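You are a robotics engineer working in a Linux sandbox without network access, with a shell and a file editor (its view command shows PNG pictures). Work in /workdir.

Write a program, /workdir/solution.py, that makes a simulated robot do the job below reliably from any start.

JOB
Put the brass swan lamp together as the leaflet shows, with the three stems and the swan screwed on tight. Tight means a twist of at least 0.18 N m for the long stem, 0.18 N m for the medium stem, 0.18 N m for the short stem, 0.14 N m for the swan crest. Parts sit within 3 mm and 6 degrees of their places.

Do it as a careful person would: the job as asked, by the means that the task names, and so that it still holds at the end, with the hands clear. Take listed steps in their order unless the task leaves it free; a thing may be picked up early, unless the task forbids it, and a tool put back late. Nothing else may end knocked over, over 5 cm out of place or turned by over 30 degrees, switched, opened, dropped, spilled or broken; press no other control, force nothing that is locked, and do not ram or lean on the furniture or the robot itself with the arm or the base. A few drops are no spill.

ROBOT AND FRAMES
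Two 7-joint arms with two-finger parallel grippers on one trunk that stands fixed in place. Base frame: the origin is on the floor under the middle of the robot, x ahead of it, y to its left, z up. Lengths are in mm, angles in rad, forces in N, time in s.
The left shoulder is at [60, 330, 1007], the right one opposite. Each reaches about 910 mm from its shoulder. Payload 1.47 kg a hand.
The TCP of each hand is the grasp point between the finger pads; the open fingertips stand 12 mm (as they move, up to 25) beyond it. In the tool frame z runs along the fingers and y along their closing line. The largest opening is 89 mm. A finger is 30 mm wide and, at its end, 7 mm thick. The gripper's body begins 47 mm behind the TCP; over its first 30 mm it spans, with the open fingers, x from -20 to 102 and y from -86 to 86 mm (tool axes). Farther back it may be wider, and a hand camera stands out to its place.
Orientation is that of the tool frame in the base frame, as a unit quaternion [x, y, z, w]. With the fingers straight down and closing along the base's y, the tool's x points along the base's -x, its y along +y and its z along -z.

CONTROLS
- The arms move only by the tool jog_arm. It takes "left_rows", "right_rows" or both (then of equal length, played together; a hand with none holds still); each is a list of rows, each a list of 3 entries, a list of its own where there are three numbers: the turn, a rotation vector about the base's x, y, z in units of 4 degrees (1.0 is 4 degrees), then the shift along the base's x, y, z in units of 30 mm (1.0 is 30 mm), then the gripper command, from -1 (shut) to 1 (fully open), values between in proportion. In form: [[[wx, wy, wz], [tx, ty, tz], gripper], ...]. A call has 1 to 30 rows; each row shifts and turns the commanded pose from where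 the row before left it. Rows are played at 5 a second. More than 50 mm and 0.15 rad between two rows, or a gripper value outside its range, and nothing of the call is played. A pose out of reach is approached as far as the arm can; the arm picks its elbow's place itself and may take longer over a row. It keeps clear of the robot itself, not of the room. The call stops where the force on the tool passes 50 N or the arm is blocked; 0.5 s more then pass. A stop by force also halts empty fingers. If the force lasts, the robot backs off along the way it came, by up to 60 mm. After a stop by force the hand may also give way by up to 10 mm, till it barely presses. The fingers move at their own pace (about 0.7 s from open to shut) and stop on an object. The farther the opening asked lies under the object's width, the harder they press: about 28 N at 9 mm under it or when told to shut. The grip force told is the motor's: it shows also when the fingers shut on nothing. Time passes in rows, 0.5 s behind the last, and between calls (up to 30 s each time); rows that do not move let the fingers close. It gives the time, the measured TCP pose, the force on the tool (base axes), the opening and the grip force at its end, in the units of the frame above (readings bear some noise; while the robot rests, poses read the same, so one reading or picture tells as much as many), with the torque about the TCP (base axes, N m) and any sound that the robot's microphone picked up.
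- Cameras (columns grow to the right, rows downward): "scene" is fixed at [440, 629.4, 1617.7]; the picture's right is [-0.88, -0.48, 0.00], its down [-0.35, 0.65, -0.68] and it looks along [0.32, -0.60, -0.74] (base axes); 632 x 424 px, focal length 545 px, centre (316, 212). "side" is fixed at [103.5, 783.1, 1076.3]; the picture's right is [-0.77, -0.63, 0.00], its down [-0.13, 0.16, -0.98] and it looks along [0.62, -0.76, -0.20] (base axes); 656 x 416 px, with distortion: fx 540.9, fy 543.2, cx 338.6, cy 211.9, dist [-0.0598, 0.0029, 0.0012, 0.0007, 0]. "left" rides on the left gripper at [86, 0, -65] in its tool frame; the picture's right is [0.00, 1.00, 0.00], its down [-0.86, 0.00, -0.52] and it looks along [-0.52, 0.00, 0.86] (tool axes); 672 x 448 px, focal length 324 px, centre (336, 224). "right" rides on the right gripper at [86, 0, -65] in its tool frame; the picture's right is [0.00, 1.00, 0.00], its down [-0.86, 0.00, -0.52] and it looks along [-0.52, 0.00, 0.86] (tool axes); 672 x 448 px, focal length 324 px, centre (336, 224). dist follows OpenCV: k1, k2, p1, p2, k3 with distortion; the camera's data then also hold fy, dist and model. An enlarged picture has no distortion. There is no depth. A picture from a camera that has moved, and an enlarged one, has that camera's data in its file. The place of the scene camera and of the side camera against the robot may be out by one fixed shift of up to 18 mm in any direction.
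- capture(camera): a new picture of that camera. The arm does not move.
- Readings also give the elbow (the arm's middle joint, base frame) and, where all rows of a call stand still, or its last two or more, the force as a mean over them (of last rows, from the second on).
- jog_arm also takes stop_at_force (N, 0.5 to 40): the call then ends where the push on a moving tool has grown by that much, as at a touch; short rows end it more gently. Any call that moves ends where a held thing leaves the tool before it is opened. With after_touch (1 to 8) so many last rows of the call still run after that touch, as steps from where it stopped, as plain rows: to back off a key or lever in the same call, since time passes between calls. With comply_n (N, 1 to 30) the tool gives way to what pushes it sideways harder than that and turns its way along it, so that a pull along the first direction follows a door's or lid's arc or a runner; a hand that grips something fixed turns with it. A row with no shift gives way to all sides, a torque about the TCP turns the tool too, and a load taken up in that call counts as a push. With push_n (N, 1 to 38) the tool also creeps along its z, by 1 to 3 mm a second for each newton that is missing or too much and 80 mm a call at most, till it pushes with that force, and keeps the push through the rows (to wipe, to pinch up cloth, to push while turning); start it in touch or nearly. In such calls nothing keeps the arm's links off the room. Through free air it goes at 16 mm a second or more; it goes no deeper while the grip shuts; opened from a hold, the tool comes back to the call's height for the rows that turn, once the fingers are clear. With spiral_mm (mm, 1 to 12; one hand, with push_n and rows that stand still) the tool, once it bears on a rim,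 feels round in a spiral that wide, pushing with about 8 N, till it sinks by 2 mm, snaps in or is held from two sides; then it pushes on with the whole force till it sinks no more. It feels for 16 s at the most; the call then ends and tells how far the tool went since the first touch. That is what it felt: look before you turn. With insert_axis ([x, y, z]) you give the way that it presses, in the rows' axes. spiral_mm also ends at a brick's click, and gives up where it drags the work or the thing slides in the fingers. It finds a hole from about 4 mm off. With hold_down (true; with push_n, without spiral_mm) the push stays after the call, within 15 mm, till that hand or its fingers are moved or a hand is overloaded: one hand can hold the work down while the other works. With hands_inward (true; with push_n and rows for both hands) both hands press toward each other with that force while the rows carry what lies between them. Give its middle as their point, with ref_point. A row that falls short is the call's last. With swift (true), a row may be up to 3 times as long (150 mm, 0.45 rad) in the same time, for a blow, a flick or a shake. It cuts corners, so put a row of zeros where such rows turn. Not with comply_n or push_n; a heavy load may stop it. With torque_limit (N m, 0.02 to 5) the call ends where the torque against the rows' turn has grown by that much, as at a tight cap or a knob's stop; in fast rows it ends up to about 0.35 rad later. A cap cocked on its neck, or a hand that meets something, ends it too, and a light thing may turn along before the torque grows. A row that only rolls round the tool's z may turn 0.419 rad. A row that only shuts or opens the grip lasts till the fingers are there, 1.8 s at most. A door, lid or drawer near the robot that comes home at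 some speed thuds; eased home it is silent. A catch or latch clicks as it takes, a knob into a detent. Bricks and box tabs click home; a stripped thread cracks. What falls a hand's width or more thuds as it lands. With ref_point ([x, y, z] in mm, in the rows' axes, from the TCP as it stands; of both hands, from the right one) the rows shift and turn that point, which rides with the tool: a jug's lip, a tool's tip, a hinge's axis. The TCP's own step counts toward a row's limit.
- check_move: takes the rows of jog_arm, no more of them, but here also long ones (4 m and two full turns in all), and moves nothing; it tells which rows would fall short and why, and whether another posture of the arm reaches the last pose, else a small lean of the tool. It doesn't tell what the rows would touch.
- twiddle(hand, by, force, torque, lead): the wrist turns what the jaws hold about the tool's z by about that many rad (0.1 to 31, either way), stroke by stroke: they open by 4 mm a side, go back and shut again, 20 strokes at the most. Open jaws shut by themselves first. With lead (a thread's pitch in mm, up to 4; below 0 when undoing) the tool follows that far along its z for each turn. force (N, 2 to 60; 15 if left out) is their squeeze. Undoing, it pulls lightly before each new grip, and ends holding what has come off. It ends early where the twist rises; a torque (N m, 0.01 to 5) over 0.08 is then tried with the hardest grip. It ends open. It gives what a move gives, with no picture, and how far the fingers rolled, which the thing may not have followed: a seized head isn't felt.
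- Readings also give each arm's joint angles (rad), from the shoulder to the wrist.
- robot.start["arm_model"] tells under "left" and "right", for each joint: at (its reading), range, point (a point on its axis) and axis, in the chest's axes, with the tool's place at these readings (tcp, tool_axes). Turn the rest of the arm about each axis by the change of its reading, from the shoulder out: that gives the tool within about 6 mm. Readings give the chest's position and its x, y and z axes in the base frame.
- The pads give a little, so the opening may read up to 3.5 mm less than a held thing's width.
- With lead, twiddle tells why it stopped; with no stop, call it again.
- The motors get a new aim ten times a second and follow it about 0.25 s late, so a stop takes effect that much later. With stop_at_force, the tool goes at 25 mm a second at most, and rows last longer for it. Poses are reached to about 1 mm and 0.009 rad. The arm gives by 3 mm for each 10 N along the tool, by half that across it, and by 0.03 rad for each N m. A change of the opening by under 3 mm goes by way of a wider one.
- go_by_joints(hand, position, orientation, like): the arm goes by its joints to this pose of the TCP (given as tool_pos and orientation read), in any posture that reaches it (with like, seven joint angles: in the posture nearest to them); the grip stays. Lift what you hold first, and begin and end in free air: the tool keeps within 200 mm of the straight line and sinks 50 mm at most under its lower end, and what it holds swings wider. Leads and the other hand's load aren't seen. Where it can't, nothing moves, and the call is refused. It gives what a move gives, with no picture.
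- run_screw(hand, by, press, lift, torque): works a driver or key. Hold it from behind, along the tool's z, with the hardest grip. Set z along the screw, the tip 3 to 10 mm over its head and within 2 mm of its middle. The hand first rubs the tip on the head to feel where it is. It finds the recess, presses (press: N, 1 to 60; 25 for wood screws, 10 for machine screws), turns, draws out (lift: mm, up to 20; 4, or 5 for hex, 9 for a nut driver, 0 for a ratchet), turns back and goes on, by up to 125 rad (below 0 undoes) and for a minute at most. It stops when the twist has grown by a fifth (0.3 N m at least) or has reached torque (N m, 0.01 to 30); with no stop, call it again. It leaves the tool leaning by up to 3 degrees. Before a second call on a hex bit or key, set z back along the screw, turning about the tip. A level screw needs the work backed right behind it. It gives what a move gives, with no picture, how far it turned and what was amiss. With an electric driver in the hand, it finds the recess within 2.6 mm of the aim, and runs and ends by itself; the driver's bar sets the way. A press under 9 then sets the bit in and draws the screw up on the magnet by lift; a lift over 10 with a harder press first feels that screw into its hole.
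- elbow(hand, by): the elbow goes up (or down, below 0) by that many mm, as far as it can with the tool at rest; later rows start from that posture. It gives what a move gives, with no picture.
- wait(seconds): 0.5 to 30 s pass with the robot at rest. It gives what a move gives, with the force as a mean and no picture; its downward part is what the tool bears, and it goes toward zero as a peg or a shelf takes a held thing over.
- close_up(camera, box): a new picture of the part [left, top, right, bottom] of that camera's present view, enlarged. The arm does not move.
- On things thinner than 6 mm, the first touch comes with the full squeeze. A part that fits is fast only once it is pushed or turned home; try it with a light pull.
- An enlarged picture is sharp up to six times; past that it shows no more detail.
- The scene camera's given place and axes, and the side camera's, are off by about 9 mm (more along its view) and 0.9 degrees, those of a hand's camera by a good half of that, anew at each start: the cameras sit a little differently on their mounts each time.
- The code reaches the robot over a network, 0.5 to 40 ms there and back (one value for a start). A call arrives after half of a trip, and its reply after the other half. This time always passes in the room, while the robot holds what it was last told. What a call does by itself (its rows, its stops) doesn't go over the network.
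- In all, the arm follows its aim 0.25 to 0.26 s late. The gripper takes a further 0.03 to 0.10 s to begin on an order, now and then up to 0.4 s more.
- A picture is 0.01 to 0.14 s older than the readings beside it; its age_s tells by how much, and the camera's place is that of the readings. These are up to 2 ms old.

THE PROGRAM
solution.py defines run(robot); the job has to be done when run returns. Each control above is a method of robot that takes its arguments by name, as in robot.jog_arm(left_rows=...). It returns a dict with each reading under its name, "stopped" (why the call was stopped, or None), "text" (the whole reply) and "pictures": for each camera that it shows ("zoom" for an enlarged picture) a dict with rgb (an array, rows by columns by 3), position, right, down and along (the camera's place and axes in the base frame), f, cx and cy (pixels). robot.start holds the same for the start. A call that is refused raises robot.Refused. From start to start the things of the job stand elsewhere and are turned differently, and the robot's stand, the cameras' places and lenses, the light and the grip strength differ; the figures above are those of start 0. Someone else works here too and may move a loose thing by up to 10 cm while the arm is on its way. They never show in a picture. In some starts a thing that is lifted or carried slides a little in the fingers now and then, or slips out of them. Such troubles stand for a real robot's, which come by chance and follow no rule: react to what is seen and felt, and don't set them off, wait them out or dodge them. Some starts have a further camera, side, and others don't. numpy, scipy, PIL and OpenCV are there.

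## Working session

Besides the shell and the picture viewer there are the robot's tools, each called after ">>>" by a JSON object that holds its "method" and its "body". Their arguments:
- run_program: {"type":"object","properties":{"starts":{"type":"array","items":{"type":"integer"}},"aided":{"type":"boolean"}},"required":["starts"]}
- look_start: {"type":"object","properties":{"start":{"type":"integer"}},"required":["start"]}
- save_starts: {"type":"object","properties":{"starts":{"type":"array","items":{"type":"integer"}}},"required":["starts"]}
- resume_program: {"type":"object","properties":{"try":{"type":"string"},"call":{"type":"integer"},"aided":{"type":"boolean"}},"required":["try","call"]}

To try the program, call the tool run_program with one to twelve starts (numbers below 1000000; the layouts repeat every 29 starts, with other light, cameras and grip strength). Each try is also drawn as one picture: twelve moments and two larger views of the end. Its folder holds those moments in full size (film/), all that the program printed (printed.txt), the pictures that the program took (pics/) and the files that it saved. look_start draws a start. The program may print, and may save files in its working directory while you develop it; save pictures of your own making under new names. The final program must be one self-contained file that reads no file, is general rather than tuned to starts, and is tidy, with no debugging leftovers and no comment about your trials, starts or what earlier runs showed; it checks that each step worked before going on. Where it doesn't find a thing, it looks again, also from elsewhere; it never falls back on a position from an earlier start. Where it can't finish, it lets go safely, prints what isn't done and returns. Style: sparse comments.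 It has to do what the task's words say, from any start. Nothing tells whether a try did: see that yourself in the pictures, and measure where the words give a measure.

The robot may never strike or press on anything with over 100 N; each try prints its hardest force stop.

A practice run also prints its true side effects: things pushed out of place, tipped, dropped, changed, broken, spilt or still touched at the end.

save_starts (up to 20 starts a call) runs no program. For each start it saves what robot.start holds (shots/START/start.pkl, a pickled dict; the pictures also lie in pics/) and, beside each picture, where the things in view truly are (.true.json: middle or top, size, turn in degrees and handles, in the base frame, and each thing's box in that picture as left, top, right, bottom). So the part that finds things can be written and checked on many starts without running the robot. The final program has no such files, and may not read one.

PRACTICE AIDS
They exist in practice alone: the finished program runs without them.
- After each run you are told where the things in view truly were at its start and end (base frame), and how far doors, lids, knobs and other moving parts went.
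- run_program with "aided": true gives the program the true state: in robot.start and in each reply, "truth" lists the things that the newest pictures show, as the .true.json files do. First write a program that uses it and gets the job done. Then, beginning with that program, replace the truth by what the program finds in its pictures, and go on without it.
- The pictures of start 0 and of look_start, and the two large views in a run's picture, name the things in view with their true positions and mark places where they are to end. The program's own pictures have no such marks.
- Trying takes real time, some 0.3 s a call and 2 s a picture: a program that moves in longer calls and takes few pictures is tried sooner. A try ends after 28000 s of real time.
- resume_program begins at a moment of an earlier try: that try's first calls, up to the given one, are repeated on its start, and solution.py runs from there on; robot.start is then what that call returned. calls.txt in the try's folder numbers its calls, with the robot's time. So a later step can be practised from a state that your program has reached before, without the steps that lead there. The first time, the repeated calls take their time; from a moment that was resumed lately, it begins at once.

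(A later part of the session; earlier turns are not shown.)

```bash
cd /workdir && cat src/b_vision.py
```

```text
# ---------------------------------------------------------------- vision

GLOW = 0.3  # pixels by which bright brass looks wider than it is


def camera_pose(picture):
    axes = np.array([picture["right"], picture["down"], picture["along"]], float).T
    return Pose(picture["position"], Rotation.from_matrix(axes).as_matrix())


def sample(image, pixels, outside=0.0):
    grid = np.clip(pixels, -9999, 9999).astype(np.float32).reshape(-1, pixels.shape[-2], 2)
    values = cv2.remap(image, grid, None, cv2.INTER_LINEAR, borderValue=outside)
    return values.reshape(pixels.shape[:-1] + image.shape[2:])


def paint(canvas, pixels):
    hull = cv2.convexHull(np.round(np.clip(pixels, -2e4, 2e4) * 16).astype(np.int32))
    cv2.fillConvexPoly(canvas, hull, 1, shift=4)


class Camera:
    def __init__(self, pose, lens):
        self.pose, self.f = pose, lens["f"]
        self.centre = np.array([lens["cx"], lens["cy"]]) - 0.5
        self.size = np.array(lens["rgb"].shape[1::-1])

    def depth(self, points):
        return np.maximum((points - self.pose.pos) @ self.pose.rot[:, 2], 5.0)

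    def project(self, points):
        local = (points - self.pose.pos) @ self.pose.rot
        return self.centre + self.f * local[..., :2] / np.maximum(local[..., 2:], 5.0)

    def ray(self, pixel):
        return unit(self.pose.rot @ np.r_[(pixel - self.centre) / self.f, 1])

    def frames(self, point, margin=0.0):
        """Whether the point is in the picture by a margin in mm."""
        pixel, margin = self.project(point), margin * self.f / self.depth(point)
        return bool(self.depth(point) > 20 and (pixel > margin).all() and (pixel < self.size - margin).all())


class View(Camera):
    """A picture with its colours sorted and the robot's own solids blanked out."""

    def __init__(self, picture, hand, mount, solids):
        self.given, self.hand, self.solids = camera_pose(picture), hand, solids
        super().__init__(self.given, picture)
        self.rgb = cv2.GaussianBlur(np.float32(picture["rgb"]), (0, 0), 0.6)
        red, green, blue = np.moveaxis(np.log(self.rgb + 4), 2, 0)
        warm, yellow = red - green, green - blue
        lit = np.clip((self.rgb[..., 1] - 12) / 12, 0, 1)
        glint = np.clip((self.rgb[..., 0] - 215) / 40, 0, 1)
        score = np.minimum(yellow - 1.1 * warm - 0.2, yellow - 0.42 + 0.7 * np.clip(warm + 0.1, 0, 0.2))
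        self.brass = np.clip(0.5 + (score + 0.45 * glint) / 0.2, 0, 1) * lit
        self.felt = np.float32((warm < -0.04) & (yellow < 0.42))
        self.wood = np.float32((warm > 0.2) & (score < -0.05))
        self.remount(mount)

    def remount(self, mount):
        self.pose = self.given @ mount
        self.open = 1 - self.cover(self.solids, 2 + self.f / 150)

    def without(self, solids):
        view = copy.copy(self)
        view.open = self.open * (1 - self.cover(solids, 2))
        return view

    def cover(self, solids, grow):
        canvas = np.zeros(self.rgb.shape[:2], np.uint8)
        for solid in solids:
            paint(canvas, self.project(solid))
        return np.float32(cv2.dilate(canvas, np.ones((2 * int(grow) + 1,) * 2, np.uint8)))


def outline(view, pieces, count=220):
    """Points on the silhouette of convex pieces, with outward normals in the picture."""
    flat = [view.project(piece) for piece in pieces]
    every = np.vstack(flat)
    low, extent = every.min(0), np.ptp(every, axis=0).max()
    scale = 380 / extent
    canvas = np.zeros((400, 400), np.uint8)
    points, normals = [], []
    for piece, pixels in zip(pieces, flat):
        paint(canvas, (pixels - low) * scale + 10)
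        hull = cv2.convexHull(np.float32(pixels), returnPoints=False)[:, 0]
        after = np.append(hull[1:], hull[0])
        edges = pixels[after] - pixels[hull]
        lengths = np.hypot(edges[:, 0], edges[:, 1]) + 1e-9
        ends = np.cumsum(lengths)
        marks = np.arange(0.0, ends[-1], 3.2 * extent / count)
        k = np.searchsorted(ends, marks)
        back = ((ends[k] - marks) / lengths[k])[:, None]
        points.append(piece[hull[k]] * back + piece[after[k]] * (1 - back))
        normals.append(edges[k, ::-1] * [1, -1] / lengths[k, None])
    points, normals = np.vstack(points), np.vstack(normals)
    probe = np.clip(np.round((view.project(points) - low) * scale + 10 + 2.2 * normals), 0, 399).astype(int)
    outer = canvas[probe[:, 1], probe[:, 0]] == 0
    return points[outer], normals[outer]


def hole_outline(view, rim):
    pixels = view.project(rim)
    along = np.roll(pixels, -1, 0) - np.roll(pixels, 1, 0)
    normals = along[:, ::-1] * [1, -1] / (np.hypot(along[:, 0], along[:, 1])[:, None] + 1e-9)
    return rim, normals * np.sign(np.sum(normals * (pixels - pixels.mean(0))))


def find_edges(view, points, normals, reach, hole=False):
    """For the points in sight: themselves, their normals in space, the way (mm) to an edge, its strength."""
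    pixels = view.project(points)
    seen = sample(view.open, pixels) > 0.99
    points, normals, pixels = points[seen], normals[seen], pixels[seen]
    if len(points) == 0:
        return points, points, np.zeros(0), np.zeros(0)
    per_mm = view.f / view.depth(points)
    step = np.maximum(reach * per_mm / 12, 0.4)
    ticks = np.arange(-16, 17)
    tracks = pixels[:, None] + normals[:, None] * (step[:, None] * ticks)[..., None]
    colours = sample(view.rgb, tracks)
    level = -np.log(colours[..., 1] + 12) if hole else sample(view.brass, tracks)
    sums = np.cumsum(level, axis=1)
    drop = (2 * sums[:, 4:-4] - level[:, 4:-4] - sums[:, :-8] + level[:, :-8] - sums[:, 8:]) / 4
    clear = sample(view.open, tracks) > 0.99
    drop *= clear[:, :-8] & clear[:, 8:]
    rows = np.arange(len(points))[:, None]
    best = np.argmax(drop * (1 - 0.5 * (ticks[4:-4] / 12) ** 2), axis=1)[:, None]
    near = best + 4 + np.arange(-3, 4)
    slope = np.sum((colours[rows, near + 1] - colours[rows, near - 1]) ** 2, axis=2) ** 1.5 + 1e-6
    way = (np.sum(slope * ticks[near], axis=1) / slope.sum(1) * step + (GLOW if hole else -GLOW)) / per_mm
    tangent = -np.sum(normals * (pixels - view.centre), axis=1) / view.f
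    return points, np.c_[normals, tangent] @ view.pose.rot.T, way, np.clip(drop[rows, best][:, 0] * 3 - 0.6, 0, 1)


class Edges:
    """How far a shape's outline lies from the edges in one view."""

    def __init__(self, view, shape, pose, reach):
        self.view, self.reach = view, reach
        self.grain = float(view.depth(pose.apply(shape.middle))) / view.f
        found = [find_edges(view, *outline(view, shape.solids(pose)), reach)]
        if shape.hole is not None and reach < 2.5 and self.grain < 0.5:
            found.append(find_edges(view, *hole_outline(view, pose.apply(shape.hole)), reach, hole=True))
        self.points, self.normals, self.way, self.strength = (np.concatenate(column) for column in zip(*found))

    def slopes(self, pivot):
        return np.c_[self.normals, np.cross(self.points - pivot, self.normals)]


def solve(edges, slopes, prior, drift):
    """Robust least squares. Returns the change and which edges then agree."""
    slopes, reach = np.vstack(slopes), edges[0].reach
    way, strength = np.concatenate([e.way for e in edges]), np.concatenate([e.strength for e in edges])
    grains = np.concatenate([np.full(len(e.way), e.grain) for e in edges])
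    change = np.zeros(len(drift))
    for softness in (0.8, 0.4, 0.2, 0.15):
        spread = np.maximum(softness * reach, 0.5 * grains)
        weighted = slopes.T * (strength / (1 + ((way - slopes @ change) / spread) ** 2) / (0.5 + grains + reach / 4) ** 2)
        change = np.linalg.solve(weighted @ slopes + prior, weighted @ way - prior @ drift)
    return change, (np.abs(way - slopes @ change) < 0.4 + 0.6 * grains) & (strength > 0.3)


def nudge(pose, shape, change):
    rot = rotation(change[3:]) @ pose.rot
    return Pose(pose.apply(shape.middle) + change[:3] - rot @ shape.middle, rot)


def fit(views, shape, guess, reaches=(5, 3, 2, 1.2, 0.8), slack=(20, 20, 20, 0.3, 0.3, 0.5), axes=np.eye(3)):
    """Fits a shape's outline to the views. Returns its pose and the share of the outline found.

    slack is how far the pose may differ from the guess, along and about the axes.
    """
    pose, support = guess, 0.0
    stiffness = np.kron(np.eye(2), axes.T) / np.array(slack)[:, None]
    views = [view for view in views if view.frames(guess.apply(shape.middle), -shape.radius)]
    for reach in reaches:
        pivot = pose.apply(shape.middle)
        edges = [Edges(view, shape, pose, reach) for view in views]
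        if sum(len(e.way) for e in edges) < 25:
            return guess, 0.0
        drift = np.r_[pivot - guess.apply(shape.middle), rotvec(pose.rot @ guess.rot.T)]
        change, agree = solve(edges, [e.slopes(pivot) for e in edges], stiffness.T @ stiffness, drift)
        pose, support = nudge(pose, shape, change), float(agree.mean())
    return pose, support


def calibrate(views, mounts, poses, reaches):
    """Adjusts the cameras' mounts together with parts that stand upright on one level."""
    names = list(poses)
    size = 13 + 3 * len(names)
    prior = np.diag(1 / np.array([5, 5, 5, 0.01, 0.01, 0.01] * 2 + [20] + [20, 20, 0.3] * len(names)) ** 2)
    for reach in reaches:
        edges, slopes = [], []
        for (k, name), view in itertools.product(enumerate(names), views):
            pivot = poses[name].apply(SHAPES[name].middle)
            if view.frames(pivot):
                edges.append(Edges(view, SHAPES[name], poses[name], reach))
                rows = np.zeros((len(edges[-1].way), size))
                rows[:, [13 + 3 * k, 14 + 3 * k, 12, 15 + 3 * k]] = edges[-1].slopes(pivot)[:, [0, 1, 2, 5]]
                first = 6 * HANDS.index(view.hand)
                rows[:, first:first + 6] = -edges[-1].slopes(view.pose.pos) @ np.kron(np.eye(2), view.pose.rot)
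                slopes.append(rows)
        drift = np.zeros(size)
        drift[:12] = np.ravel([(mounts[hand].pos, rotvec(mounts[hand].rot)) for hand in HANDS])
        change, agree = solve(edges, slopes, prior, drift)
        for hand, step in zip(HANDS, change[:12].reshape(2, 6)):
            mounts[hand] = mounts[hand] @ Pose(step[:3], rotation(step[3:]))
        for name, (x, y, yaw) in zip(names, change[13:].reshape(-1, 3)):
            poses[name] = nudge(poses[name], SHAPES[name], np.array([x, y, change[12], 0, 0, yaw]))
        for view in views:
            view.remount(mounts[view.hand])
    return float(agree.mean())


class Blob:
    """A patch of brass in a view."""

    def __init__(self, view, contour):
        self.view, self.contour = view, contour[:, 0]
        moments = cv2.moments(contour)
        self.area = moments["m00"]
        self.centre = np.array([moments["m10"], moments["m01"]]) / self.area
        self.ray = view.ray(self.centre)

    def size(self, point):
        """The diameter of a disc that would look as large at this point."""
        slant = self.ray @ self.view.pose.rot[:, 2]
        return 2 * np.sqrt(self.area * slant / np.pi) * self.view.depth(point) / self.view.f

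    def miss(self, point):
        return norm(np.cross(point - self.view.pose.pos, self.ray))

    def compare(self, pieces):
        """The overlap with a silhouette laid middle on middle, and the shift in pixels that this takes."""
        scale = 30 / np.sqrt(self.area)
        model, patch = np.zeros((2, 128, 128), np.uint8)
        for piece in pieces:
            paint(model, (self.view.project(piece) - self.centre) * scale + 64)
        moments = cv2.moments(model)
        middle = np.array([moments["m10"], moments["m01"]]) / max(moments["m00"], 1)
        cv2.fillPoly(patch, [np.int32(((self.contour - self.centre) * scale + middle) * 16)], 1, shift=4)
        return np.count_nonzero(model & patch) / np.count_nonzero(model | patch), (64 - middle) / scale


def find_blobs(view):
    """Patches of brass on felt or wood."""
    mask = cv2.morphologyEx(np.uint8(view.brass * view.open > 0.5), cv2.MORPH_CLOSE, np.ones((3, 3), np.uint8))
    mask = cv2.morphologyEx(mask, cv2.MORPH_OPEN, cv2.getStructuringElement(cv2.MORPH_CROSS, (3, 3)))
    blobs = []
    for contour in cv2.findContours(mask, cv2.RETR_EXTERNAL, cv2.CHAIN_APPROX_NONE)[0]:
        if cv2.contourArea(contour) > 120:
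            blob = Blob(view, contour)
            spokes = blob.contour - blob.centre
            fringe = blob.contour + 5 * spokes / (np.linalg.norm(spokes, axis=1, keepdims=True) + 1e-6)
            if sample(view.open, fringe).mean() > 0.65 and sample(view.felt + view.wood, fringe).mean() > 0.25:
                blobs.append(blob)
    return blobs


def crossing(blobs, rays):
    across = [np.eye(3) - np.outer(ray, ray) for ray in rays]
    return np.linalg.solve(sum(across) + 1e-9 * np.eye(3), sum(a @ b.view.pose.pos for a, b in zip(across, blobs)))


def group_blobs(blobs, tolerance):
    """Groups of blobs from different views whose rays meet near the table."""
    groups = []
    for a, b in itertools.combinations(blobs, 2):
        if a.view is b.view or a.ray @ b.ray > 0.98:
            continue
        point = crossing([a, b], [a.ray, b.ray])
        if a.miss(point) < tolerance and 650 < point[2] < 900 and 0.7 < a.size(point) / b.size(point) < 1.4:
            near = [c for c in blobs if c.miss(point) < tolerance and 0.65 < c.size(point) / a.size(point) < 1.5]
            groups.append((sum(1.5 - c.miss(point) / tolerance for c in near), near))
    taken, chosen = set(), []
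    for _, near in sorted(groups, key=lambda group: -group[0]):
        fresh = [blob for blob in near if blob not in taken]
        if len(fresh) > 1 and 2 * len(fresh) > len(near):
            taken.update(fresh)
            chosen.append(sorted(fresh, key=lambda blob: -blob.area)[:5])
    return chosen


def resting_ways(name):
    period, count = {SWAN: (TURN, 16), BOWL: (TURN / 5, 6), COLLAR: (TURN / 12, 3)}.get(name, (TURN, 1))
    ways = [rotation(UP * period * k / count) for k in range(count)]
    if SHAPES[name].screwed:
        droop, rolls = (0.2, (-np.pi / 2, np.pi / 2)) if name == SWAN else (0.03, (0.0,))
        ways += [rotation(UP * TURN * k / 20) @ rotation([0, np.pi / 2 + droop, 0]) @ rotation(UP * roll)
                 for k in range(20) for roll in rolls]
    return ways


def guesses(blobs, names):
    """(likeness, name, pose) for each part and way of resting that might explain the blobs, best first."""
    point = crossing(blobs, [blob.ray for blob in blobs])
    size = np.median([blob.size(point) for blob in blobs])
    found = []
    for name in names:
        shape = SHAPES[name]
        if 0.9 * shape.radius < size < max(2.5 * shape.radius, 0.9 * shape.height):
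            for rot in resting_ways(name):
                pose = Pose(point - rot @ shape.middle, rot)
                pieces = shape.solids(pose)
                overlaps, shifts = zip(*(blob.compare(pieces) for blob in blobs))
                best = np.argsort(overlaps)[::-1][:max(2, len(blobs) - 1)]
                rays = [blobs[k].view.ray(blobs[k].view.project(point) + shifts[k]) for k in best]
                middle = crossing([blobs[k] for k in best], rays)
                found.append((float(np.mean([overlaps[k] for k in best])), name, pose.shifted(middle - point)))
    return sorted(found, key=lambda guess: -guess[0])


def detect(views, names, rough=False):
    """The poses of those of the named parts that the views show. rough is for uncalibrated cameras."""
    blobs = [blob for view in views for blob in find_blobs(view)]
    scored = []
    for spot, group in enumerate(group_blobs(blobs, 18 if rough else 11)):
        for likeness, name, pose in guesses(group, names)[:5]:
            support = 1.0
            if not rough and likeness > 0.55:
                pose, support = fit(views, SHAPES[name], pose, (9, 6, 4, 2.5, 1.5))
            if likeness > (0.75 if rough else 0.55) and support > 0.5:
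                scored.append((likeness + support, spot, name, pose))
    found, used = {}, set()
    for _, spot, name, pose in sorted(scored, key=lambda entry: -entry[0]):
        if name not in found and spot not in used and all(norm(pose.pos - p.pos) > 20 for p in found.values()):
            found[name] = pose
            used.add(spot)
    return found
```

```bash
cd /workdir && cat src/c_arm.py src/d_plan.py
```

```text
# ---------------------------------------------------------------- the arms

WIDE_OPEN = 89.0
WRIST_BACK, WRIST_ASIDE, UPPER_ARM, FOREARM, ARM_REACH = 247.0, 76.0, 298.0, 351.0, 637.0
POINT_DOWN = np.diag([-1.0, 1.0, -1.0])


def tool_axes(yaw, lean=(0.0, 0.0)):
    """Fingers down, the camera looking toward yaw, then leant along a level vector."""
    return rotation([lean[1], -lean[0], 0]) @ rotation(UP * yaw) @ POINT_DOWN


def yaw_and_lean(rot):
    turn = swing(-UP, rot[:, 2])
    return bearing(-(rotation(-turn) @ rot)[:, 0]), np.array([-turn[1], turn[0]])


class Link:
    """The robot with its latest readings."""

    def __init__(self, robot):
        self.robot = robot
        self.state = robot.start

    def call(self, control, **arguments):
        try:
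            reply = getattr(self.robot, control)(**arguments)
        except self.robot.Refused as refusal:
            raise Trouble(f"{control} was refused: {refusal}")
        if "left_tool_pos" in reply:
            self.state = reply
        return reply


class Arm:
    def __init__(self, link, name):
        self.link, self.name = link, name
        self.side = 1 if name == "left" else -1
        start = link.robot.start
        self.shoulder = np.add(start["chest position"], start["arm_model"][name]["point"][0])
        self.lens = start["pictures"][name]
        self.camera = self.pose.inverse() @ camera_pose(self.lens)
        self.mount = Pose(np.zeros(3))
        self.asked = WIDE_OPEN
        self.load = None          # the held part's name
        self.hold = None          # its pose in the tool frame

    def reading(self, key):
        return self.link.state[f"{self.name}_{key}"]

    @property
    def pose(self):
        return Pose(self.reading("tool_pos"), Rotation.from_quat(self.reading("orientation")).as_matrix())

    @property
    def opening(self):
        return self.reading("opening")

    def outward(self, pose):
        return bearing(pose.apply(-UP * WRIST_BACK) - self.shoulder)

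    def roll(self, pose):
        """The last joint's angle from the gap in its range, 0 to a full turn."""
        return (yaw_and_lean(pose.rot)[0] - self.outward(pose)) % TURN

    def roll_now(self):
        joint = np.pi + self.side * self.reading("joint angles")[6]
        return joint + wrap(self.roll(self.pose) - joint)

    def upright(self, pos, roll):
        return Pose(pos, tool_axes(bearing(pos - self.shoulder) + roll))

    def wrist(self, pose):
        aside = rotation(swing(-UP, pose.rot[:, 2])) @ heading(self.outward(pose))
        return pose.apply(-UP * WRIST_BACK) - WRIST_ASIDE * aside

    def elbow(self, wrist):
        span = wrist - self.shoulder
        along = np.clip((UPPER_ARM ** 2 - FOREARM ** 2 + span @ span) / (2 * norm(span)), -UPPER_ARM, UPPER_ARM)
        span = unit(span)
        return self.shoulder + along * span + np.sqrt(UPPER_ARM ** 2 - along ** 2) * unit(UP - span * span[2])

    def spans(self, pose):
        span = self.wrist(pose) - self.shoulder
        return norm(span) < ARM_REACH and norm(span[:2]) > 130

    def reaches(self, pose):
        return self.spans(pose) and abs(self.roll(pose) - np.pi) < np.pi - 0.45

    def drawn_in(self, pose):
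        """The pose, shifted toward the shoulder as far as its reach demands."""
        for _ in range(30):
            if not self.spans(pose):
                pose = pose.shifted(-8 * heading(self.outward(pose)))
        return pose

    def line(self, start, goal, roll, step):
        """Poses from start to goal that keep the last joint within its range."""
        (yaw, lean), (_, end_lean) = yaw_and_lean(start.rot), yaw_and_lean(goal.rot)
        spin = self.roll(goal) - roll + wrap(self.outward(goal) - self.outward(start))
        shift = goal.pos - start.pos
        count = int(max(norm(shift) / step, np.hypot(spin, norm(end_lean - lean)) / 0.12)) + 1
        return [Pose(start.pos + shift * t, tool_axes(yaw + spin * t, lean + (end_lean - lean) * t))
                for t in np.arange(1, count + 1) / count]

    def path(self, stops, step=30):
        poses = self.line(self.pose, stops[0], self.roll_now(), step)
        for start, goal in zip(stops, stops[1:]):
            poses += self.line(start, goal, self.roll(start), step)
        return poses

    def rows(self, poses):
        chain = [self.pose] + list(poses)
        return [[(np.degrees(rotvec(b.rot @ a.rot.T)) / 4).tolist(), ((b.pos - a.pos) / 30).tolist(),
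                 2 * self.asked / WIDE_OPEN - 1] for a, b in zip(chain, chain[1:])]

    def can_follow(self, poses):
        rows = self.rows(poses[::-(len(poses) // 30 + 1)][::-1])
        try:
            return "would fall short" not in self.link.call("check_move", **{f"{self.name}_rows": rows})["text"]
        except Trouble:
            return False

    def jog(self, poses, **options):
        """Plays the poses and returns why the arm stopped, if it did."""
        rows = self.rows(poses)
        for first in range(0, len(rows), 30):
            reply = self.link.call("jog_arm", **{f"{self.name}_rows": rows[first:first + 30]}, **options)
            self.check_load()
            if reply["stopped"]:
                return reply["stopped"]
        return None

    def follow(self, poses):
        stopped = self.jog(poses)
        if stopped:
            raise Trouble(stopped)
        miss = self.pose.inverse() @ poses[-1]
        if norm(miss.pos) > 8 or norm(rotvec(miss.rot)) > 0.06:
            raise Trouble(f"the {self.name} arm fell short")

    def move(self, goal, step=30):
        self.follow(self.path([goal], step))

    def settle(self, goal, tolerance=0.5):
        for _ in range(6):
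            miss = goal.pos - self.pose.pos
            if norm(miss[:2]) < tolerance and abs(miss[2]) < 1 and norm(rotvec(goal.rot @ self.pose.rot.T)) < 0.012:
                return
            self.move(goal)

    def feel(self, goal, force, step=4.0):
        """Goes straight to the position, or till something pushes back. Returns whether something did."""
        count = int(norm(goal - self.pose.pos) / step) + 1
        places = np.linspace(self.pose.pos, goal, count + 1)[1:]
        return bool(self.jog([Pose(place, self.pose.rot) for place in places], stop_at_force=force))

    def fingers(self, opening):
        self.asked = float(min(opening, WIDE_OPEN))
        self.jog([self.pose])

    def grip(self, name):
        self.fingers(0)
        if abs(self.opening - SHAPES[name].width) > 4.5 or self.reading("finger_force") < 8:
            raise Trouble(f"the fingers missed the {name}")

    def check_load(self):
        if self.load and (self.opening < 3 or "left the tool" in (self.link.state["stopped"] or "")):
            name, self.load = self.load, None
            raise Trouble(f"the {name} slipped out of the fingers")

    def view_from(self, pose):
        """What the camera would frame with the tool at this pose."""
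        return Camera(pose @ self.camera @ self.mount, self.lens)

    def look(self, points=None):
        """A picture from this hand, enlarged on the points if there are any."""
        size = np.array(self.lens["rgb"].shape[1::-1])
        low, high = np.zeros(2), size
        if points is not None:
            pixels = self.view_from(self.pose).project(points)
            margin = 10 + 0.1 * np.ptp(pixels, axis=0).max()
            low, high = np.clip(pixels.min(0) - margin, 0, size - 40), np.clip(pixels.max(0) + margin, 40, size)
        if ((high - low) / size).max() > 0.85:
            picture = self.link.call("capture", camera=self.name)["pictures"][self.name]
        else:
            box = [int(v) for v in (*low, *high)]
            picture = self.link.call("close_up", camera=self.name, box=box)["pictures"]["zoom"]
        return View(picture, self.name, self.mount, self.pose.apply(box_corners(hand_boxes(self.opening)[:6])))



# ---------------------------------------------------------------- the scene and what fits into it

BOARD_THICKNESS, PEG_HEIGHT = 18.0, 9.0
HOVER = 14.0


def gap(points, boxes):
    """The least distance from the points to the boxes."""
    outside = np.maximum(np.maximum(boxes[:, :1] - points, points - boxes[:, 1:]), 0)
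    return float(np.sqrt(np.einsum("ijk,ijk->ij", outside, outside).min(initial=1e6)))


def line_gap(points, start, end):
    along = np.clip((points - start) @ unit(end - start), 0, norm(end - start))
    return float(np.linalg.norm(points - start - np.outer(along, unit(end - start)), axis=1).min(initial=1e3))


class Scene:
    def __init__(self):
        self.parts = {}
        self.built = [FOOT]
        self.board, self.half = None, None  # the felt's middle and half its depth and width
        self.pegs, self.fixed = [], np.zeros((0, 3))

    def map_board(self, views, level):
        """Finds the felt's rectangle and the pegs that stand in it."""
        grid = np.dstack([*np.meshgrid(np.arange(150, 1100, 2.0), np.arange(-800, 800, 2.0)), np.full((800, 475), level)])
        views = [view.without(self.solids(self.parts)) for view in views]

        def felt_share(points):
            seen = [sample(np.dstack([view.felt * view.open, view.open]), view.project(points)) for view in views]
            felt, count = np.moveaxis(sum(seen), 2, 0)
            return (felt + 0.25) / (count + 0.5)

        felt = cv2.morphologyEx(np.uint8(felt_share(grid) > 0.6), cv2.MORPH_OPEN, np.ones((5, 5), np.uint8))
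        felt = cv2.morphologyEx(felt, cv2.MORPH_CLOSE, np.ones((25, 25), np.uint8))
        contours = cv2.findContours(felt, cv2.RETR_EXTERNAL, cv2.CHAIN_APPROX_SIMPLE)[0]
        if not contours:
            raise Trouble("the felt board is not in sight")
        column, row = max(contours, key=cv2.contourArea)[:, 0].T
        middle, size, angle = cv2.minAreaRect(np.float32(grid[row, column, :2]))
        self.board = Pose([*middle, level], rotation(UP * wrap(np.radians(angle), np.pi / 2)))
        self.half = np.sort(size) / 2
        specks = np.uint8((felt_share(grid + UP * PEG_HEIGHT / 2) < 0.3) & (self.inset(grid) > 12))
        centres = np.int32(cv2.connectedComponentsWithStats(specks)[3][1:].round())
        self.pegs = [grid[row, column] for column, row in centres]
        corners = np.array([(1, 1), (1, -1), (-1, -1), (-1, 1), (1, 1)]) * (self.half + 5)
        rim = np.vstack([np.linspace(a, b, 110) for a, b in zip(corners, corners[1:])])
        self.fixed = np.vstack([self.board.apply(np.c_[rim, np.full(len(rim), -2.0)])]
                               + [ring(3, PEG_HEIGHT, 4) + peg for peg in self.pegs])

    def inset(self, points):
        """How far the points lie inside the felt's edge."""
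        return (self.half - np.abs(self.board.inverse().apply(points)[..., :2])).min(axis=-1)

    def headroom(self, points):
        """How far the points stay above the table and before the leaflet, which leans back behind the board."""
        back, _, height = self.board.inverse().apply(points).T
        leaflet = np.maximum(self.half[0] + 28 + 0.45 * height - back, height - 262)
        return float(np.minimum(height + BOARD_THICKNESS * (self.inset(points) < -8), leaflet).min())

    def others(self, names):
        return [name for name in self.parts if name not in names]

    def solids(self, names):
        return [solid for name in names for solid in SHAPES[name].solids(self.parts[name])]

    def cloud(self, names):
        return np.vstack([np.zeros((0, 3))] + [self.parts[name].apply(SHAPES[name].cloud) for name in names])

    def obstacles(self, *but):
        return np.vstack([self.fixed, self.cloud(self.others(but))])

    def seat(self, name):
        """Where the part's underside lies in the finished lamp."""
        return self.parts[FOOT].pos + UP * sum(SHAPES[below].rise for below in ORDER[:ORDER.index(name)])

    def stud_top(self, name):
        below = [part for part in ORDER[:ORDER.index(name)] if SHAPES[part].hole is None][-1]
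        return self.seat(below) + UP * SHAPES[below].height

    def clearance(self, arm, pose, opening, obstacles, load=None, hold=None):
        boxes = hand_boxes(opening)
        local = pose.inverse().apply(obstacles)
        wrist, flange = arm.wrist(pose), pose.apply(-UP * WRIST_BACK)
        elbow = arm.elbow(wrist)
        gaps = [gap(local[(np.abs(local - [20, 0, -130]) < [115, 115, 190]).all(1)], boxes) - 2.5,
                self.headroom(pose.apply(box_corners(boxes).reshape(-1, 3))),
                min(self.headroom([wrist, elbow]), line_gap(obstacles, flange, wrist),
                    line_gap(obstacles, wrist, elbow)) - 55]
        if load:
            x, y, z = (pose @ hold).inverse().apply(obstacles).T
            shape = SHAPES[load]
            gaps.append(np.maximum(np.hypot(x, y) - shape.radius, np.maximum(-z, z - shape.height)).min())
            gaps.append(self.headroom((pose @ hold).apply(shape.cloud)))
        return min(gaps)

    def route(self, arm, goal):
        """Poses that take the hand, and what it holds, to the goal through free air."""
        start, obstacles = arm.pose, self.obstacles(arm.load)

        def room(pose):
            return self.clearance(arm, pose, max(arm.opening, arm.asked), obstacles, arm.load, arm.hold)

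        def raised(pose, height):
            return arm.drawn_in(pose.shifted(UP * max(height - pose.pos[2], 0)))

        def detours():
            heights = min(start.pos[2], goal.pos[2]) + np.array([0, 40, 80, 130, 190, 250, 310, 380])
            heights = sorted([*heights, max(start.pos[2], goal.pos[2])])
            yield []
            for height in heights:
                yield [raised(start, height), raised(goal, height)]
            for height, side, rot in itertools.product(heights, (0, 1, -1, 2, -2), (start.rot, goal.rot)):
                place = self.parts[FOOT].pos - 220 * heading(-0.8 * side * arm.side)
                yield [raised(start, height), arm.drawn_in(Pose([*place[:2], height], rot)), raised(goal, height)]

        ends = [(pose, room(pose) - 1) for pose in (start, goal)]
        for stops in detours():
            poses = arm.path([stop for stop in stops if norm(stop.pos - start.pos) > 1] + [goal], 20 if arm.load else 30)
            needed = [min(20, *(have + 0.1 * norm(pose.pos - end.pos) for end, have in ends)) for pose in poses]
            if all(room(pose) > max(need, -2) for pose, need in zip(poses, needed)) and arm.can_follow(poses):
                return poses
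        raise Trouble(f"the {arm.name} arm has no free way")

    def viewpoints(self, arm, target, side, stances, but=()):
        """Free tool poses that show the target from the arm's left or right side, best first."""
        obstacles, screens, found = self.obstacles(arm.load), self.cloud(self.others([arm.load, *but])), []
        for (rank, (distance, slant)), roll in itertools.product(enumerate(stances), (1.57, 1.1, 2.1, 0.65, 2.6)):
            toward = heading(bearing(target - arm.shoulder) + side * roll)
            rot = tool_axes(bearing(toward), max(slant - 0.45, 0) * toward)
            eye = target + distance * (np.cos(slant) * UP - np.sin(slant) * toward)
            pose = Pose(eye - rot @ arm.camera.pos, rot)
            if arm.reaches(pose) and self.clearance(arm, pose, WIDE_OPEN, obstacles, arm.load, arm.hold) > 25:
                hidden = max(0, 1 - line_gap(screens, eye, 1.3 * target - 0.3 * eye) / 45)
                found.append((0.4 * rank + 0.4 * abs(roll - 1.57) + 3 * hidden, pose))
        return [pose for _, pose in sorted(found, key=lambda entry: entry[0])]

    def grasp(self, arm, name, part, rot, obstacles):
        """With the tool turned so against the part: the firmest free grasp, its opening and its firmness."""
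        shape, tip = SHAPES[name], finger_reach(SHAPES[name].width)
        band = np.outer(np.linspace(*shape.band, 12), UP)
        shut, options = hand_boxes(shape.width + 1), []
        for aside, depth in itertools.product((0, -4, 4, -8, 8), (15, 12, 10, 8, 7, 6, 5, 4, 3, 2, 1)):
            tool = Pose(band.mean(0) - rot @ [aside, 0, tip - depth], rot)
            x, _, z = tool.inverse().apply(band).T
            firmness = np.clip(np.minimum(15 - np.abs(x), tip - z), 0, 13).mean() * np.ptp(shape.band)
            options.append((firmness - 0.2 * abs(aside), tool))
        for firmness, tool in sorted(options, key=lambda option: -option[0]):
            pose = part @ tool
            if firmness < 14 or not arm.reaches(pose):
                break
            if shape.screwed:
                fits = gap(tool.inverse().apply(shape.cloud), shut + [[-2, 0, -2], [2, 0, 2]]) > 0
            else:
                fits = tool.apply(box_corners(shut))[..., 2].min() > shape.band[0] + 1.5
            for opening in shape.width + np.array([13] if name == BOWL else [24, 12]) if fits else ():
                if min(self.clearance(arm, pose, width, obstacles) for width in (shape.width, opening)) > 1.5:
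                    return pose, opening, firmness
        return None

    def way_out(self, arm, pose, opening, name, part, obstacles):
        """Where the open hand can draw back to from a grasp, so that it is clear of the part."""
        cloud, back = part.apply(SHAPES[name].cloud), -pose.rot[:, 2]
        slab = np.array([[(-20, -60, -100), (20, 60, 25)]], float)
        for way in (back, UP, unit(back + pose.rot[:, 0]), pose.rot[:, 0], -pose.rot[:, 0]):
            for length in range(10, 130, 10):
                out = pose.shifted(way * length)
                if not arm.spans(out) or self.clearance(arm, out, opening, obstacles) < 1.5:
                    break
                if gap(out.inverse().apply(cloud), slab) > 18:
                    return out
        return None

    def grasps(self, arms, name, part):
        """(arm, grasp, opening, pose to come from) for the part, best first."""
        obstacles, found = self.obstacles(name), []
        if part.tilt > 0.8:
            spins, tilts = bearing(part.rot[2]) + np.array([0, np.pi]), np.arange(0.55, 2.0, 0.15)
        else:
            spins = np.arange(16) * TURN / 16 if name != SWAN else np.add.outer([0, np.pi], [0, 0.2, -0.2]).ravel()
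            tilts = np.array([0, 0.13, 0.26, 0.39, 0.52, 0.7])
        for arm, spin, tilt in itertools.product(arms, spins, np.unique([tilts, -tilts])):
            rot = rotation(UP * spin) @ rotation([0, tilt, 0]) @ POINT_DOWN
            rough = part @ Pose(UP * SHAPES[name].band[0], rot)
            grasp = rough.rot[2, 2] < -0.5 and arm.reaches(rough) and self.grasp(arm, name, part, rot, obstacles)
            if grasp:
                pose, opening, firmness = grasp
                cost = 3 * abs(tilt) + 40 / firmness + 20 / opening + self.strain(arm, pose, opening, obstacles)
                found.append((cost + (2 * abs(np.sin(spin)) if name == SWAN else 0), arm, pose, opening))
        for _, arm, pose, opening in sorted(found, key=lambda entry: entry[0]):
            out = self.way_out(arm, pose, opening, name, part, obstacles)
            if out and self.clearance(arm, pose.shifted(UP * 25), opening, obstacles) > 1.5:
                yield arm, pose, opening, out

    def strain(self, arm, pose, opening, obstacles):
        """A cost for a pose that is awkward for the arm or brings it near to other things."""
        lean, outward = yaw_and_lean(pose.rot)[1], heading(arm.outward(pose))[:2]
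        stretch = max(norm(arm.wrist(pose) - arm.shoulder) - 590, 0) / 100
        crowd = max(0, 1 - gap(pose.inverse().apply(obstacles[::3]), hand_boxes(opening)) / 30)
        return 0.08 * (arm.roll(pose) - np.pi) ** 2 + 2 * (norm(lean) - lean @ outward) + stretch + crowd

    def placings(self, arm, name, hold, targets, lift, opening):
        """(pose, pose above it, way out) that set the held part at one of the targets, best first."""
        obstacles, found = self.obstacles(name), []
        for target in targets:
            pose = target @ hold.inverse()
            above = pose.shifted(UP * lift)
            if arm.reaches(pose) and arm.reaches(above):
                found.append((self.strain(arm, above, opening, obstacles), target, pose, above))
        for _, target, pose, above in sorted(found, key=lambda entry: entry[0]):
            if min(self.clearance(arm, p, opening, obstacles) for p in (pose, above)) > 1.5:
                out = self.way_out(arm, pose, opening, name, target, obstacles)
                if out:
                    yield pose, above, out

    def seatings(self, arm, name, hold, opening):
        seat = self.seat(name) + UP * THREAD_DEPTH * SHAPES[name].screwed
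        targets = [Pose(seat, rotation(UP * TURN * k / 24)) for k in range(24)]
        return self.placings(arm, name, hold, targets, (self.stud_top(name) - seat)[2] + HOVER, opening)

    def felt_spots(self, inset, spacing):
        x, y = np.meshgrid(*(np.arange(-half + inset, half - inset, spacing) for half in self.half))
        return self.board.apply(np.c_[x.ravel(), y.ravel(), np.zeros(x.size)])

    def footprints(self, *but):
        """Points on the felt's level beneath the pegs and the other parts."""
        points = np.vstack([self.cloud(self.others(but))] + [ring(4, 0, 6) + peg for peg in self.pegs])
        return np.unique(np.round(points * [1, 1, 0] / 3) * 3, axis=0) + UP * self.board.pos[2]
```

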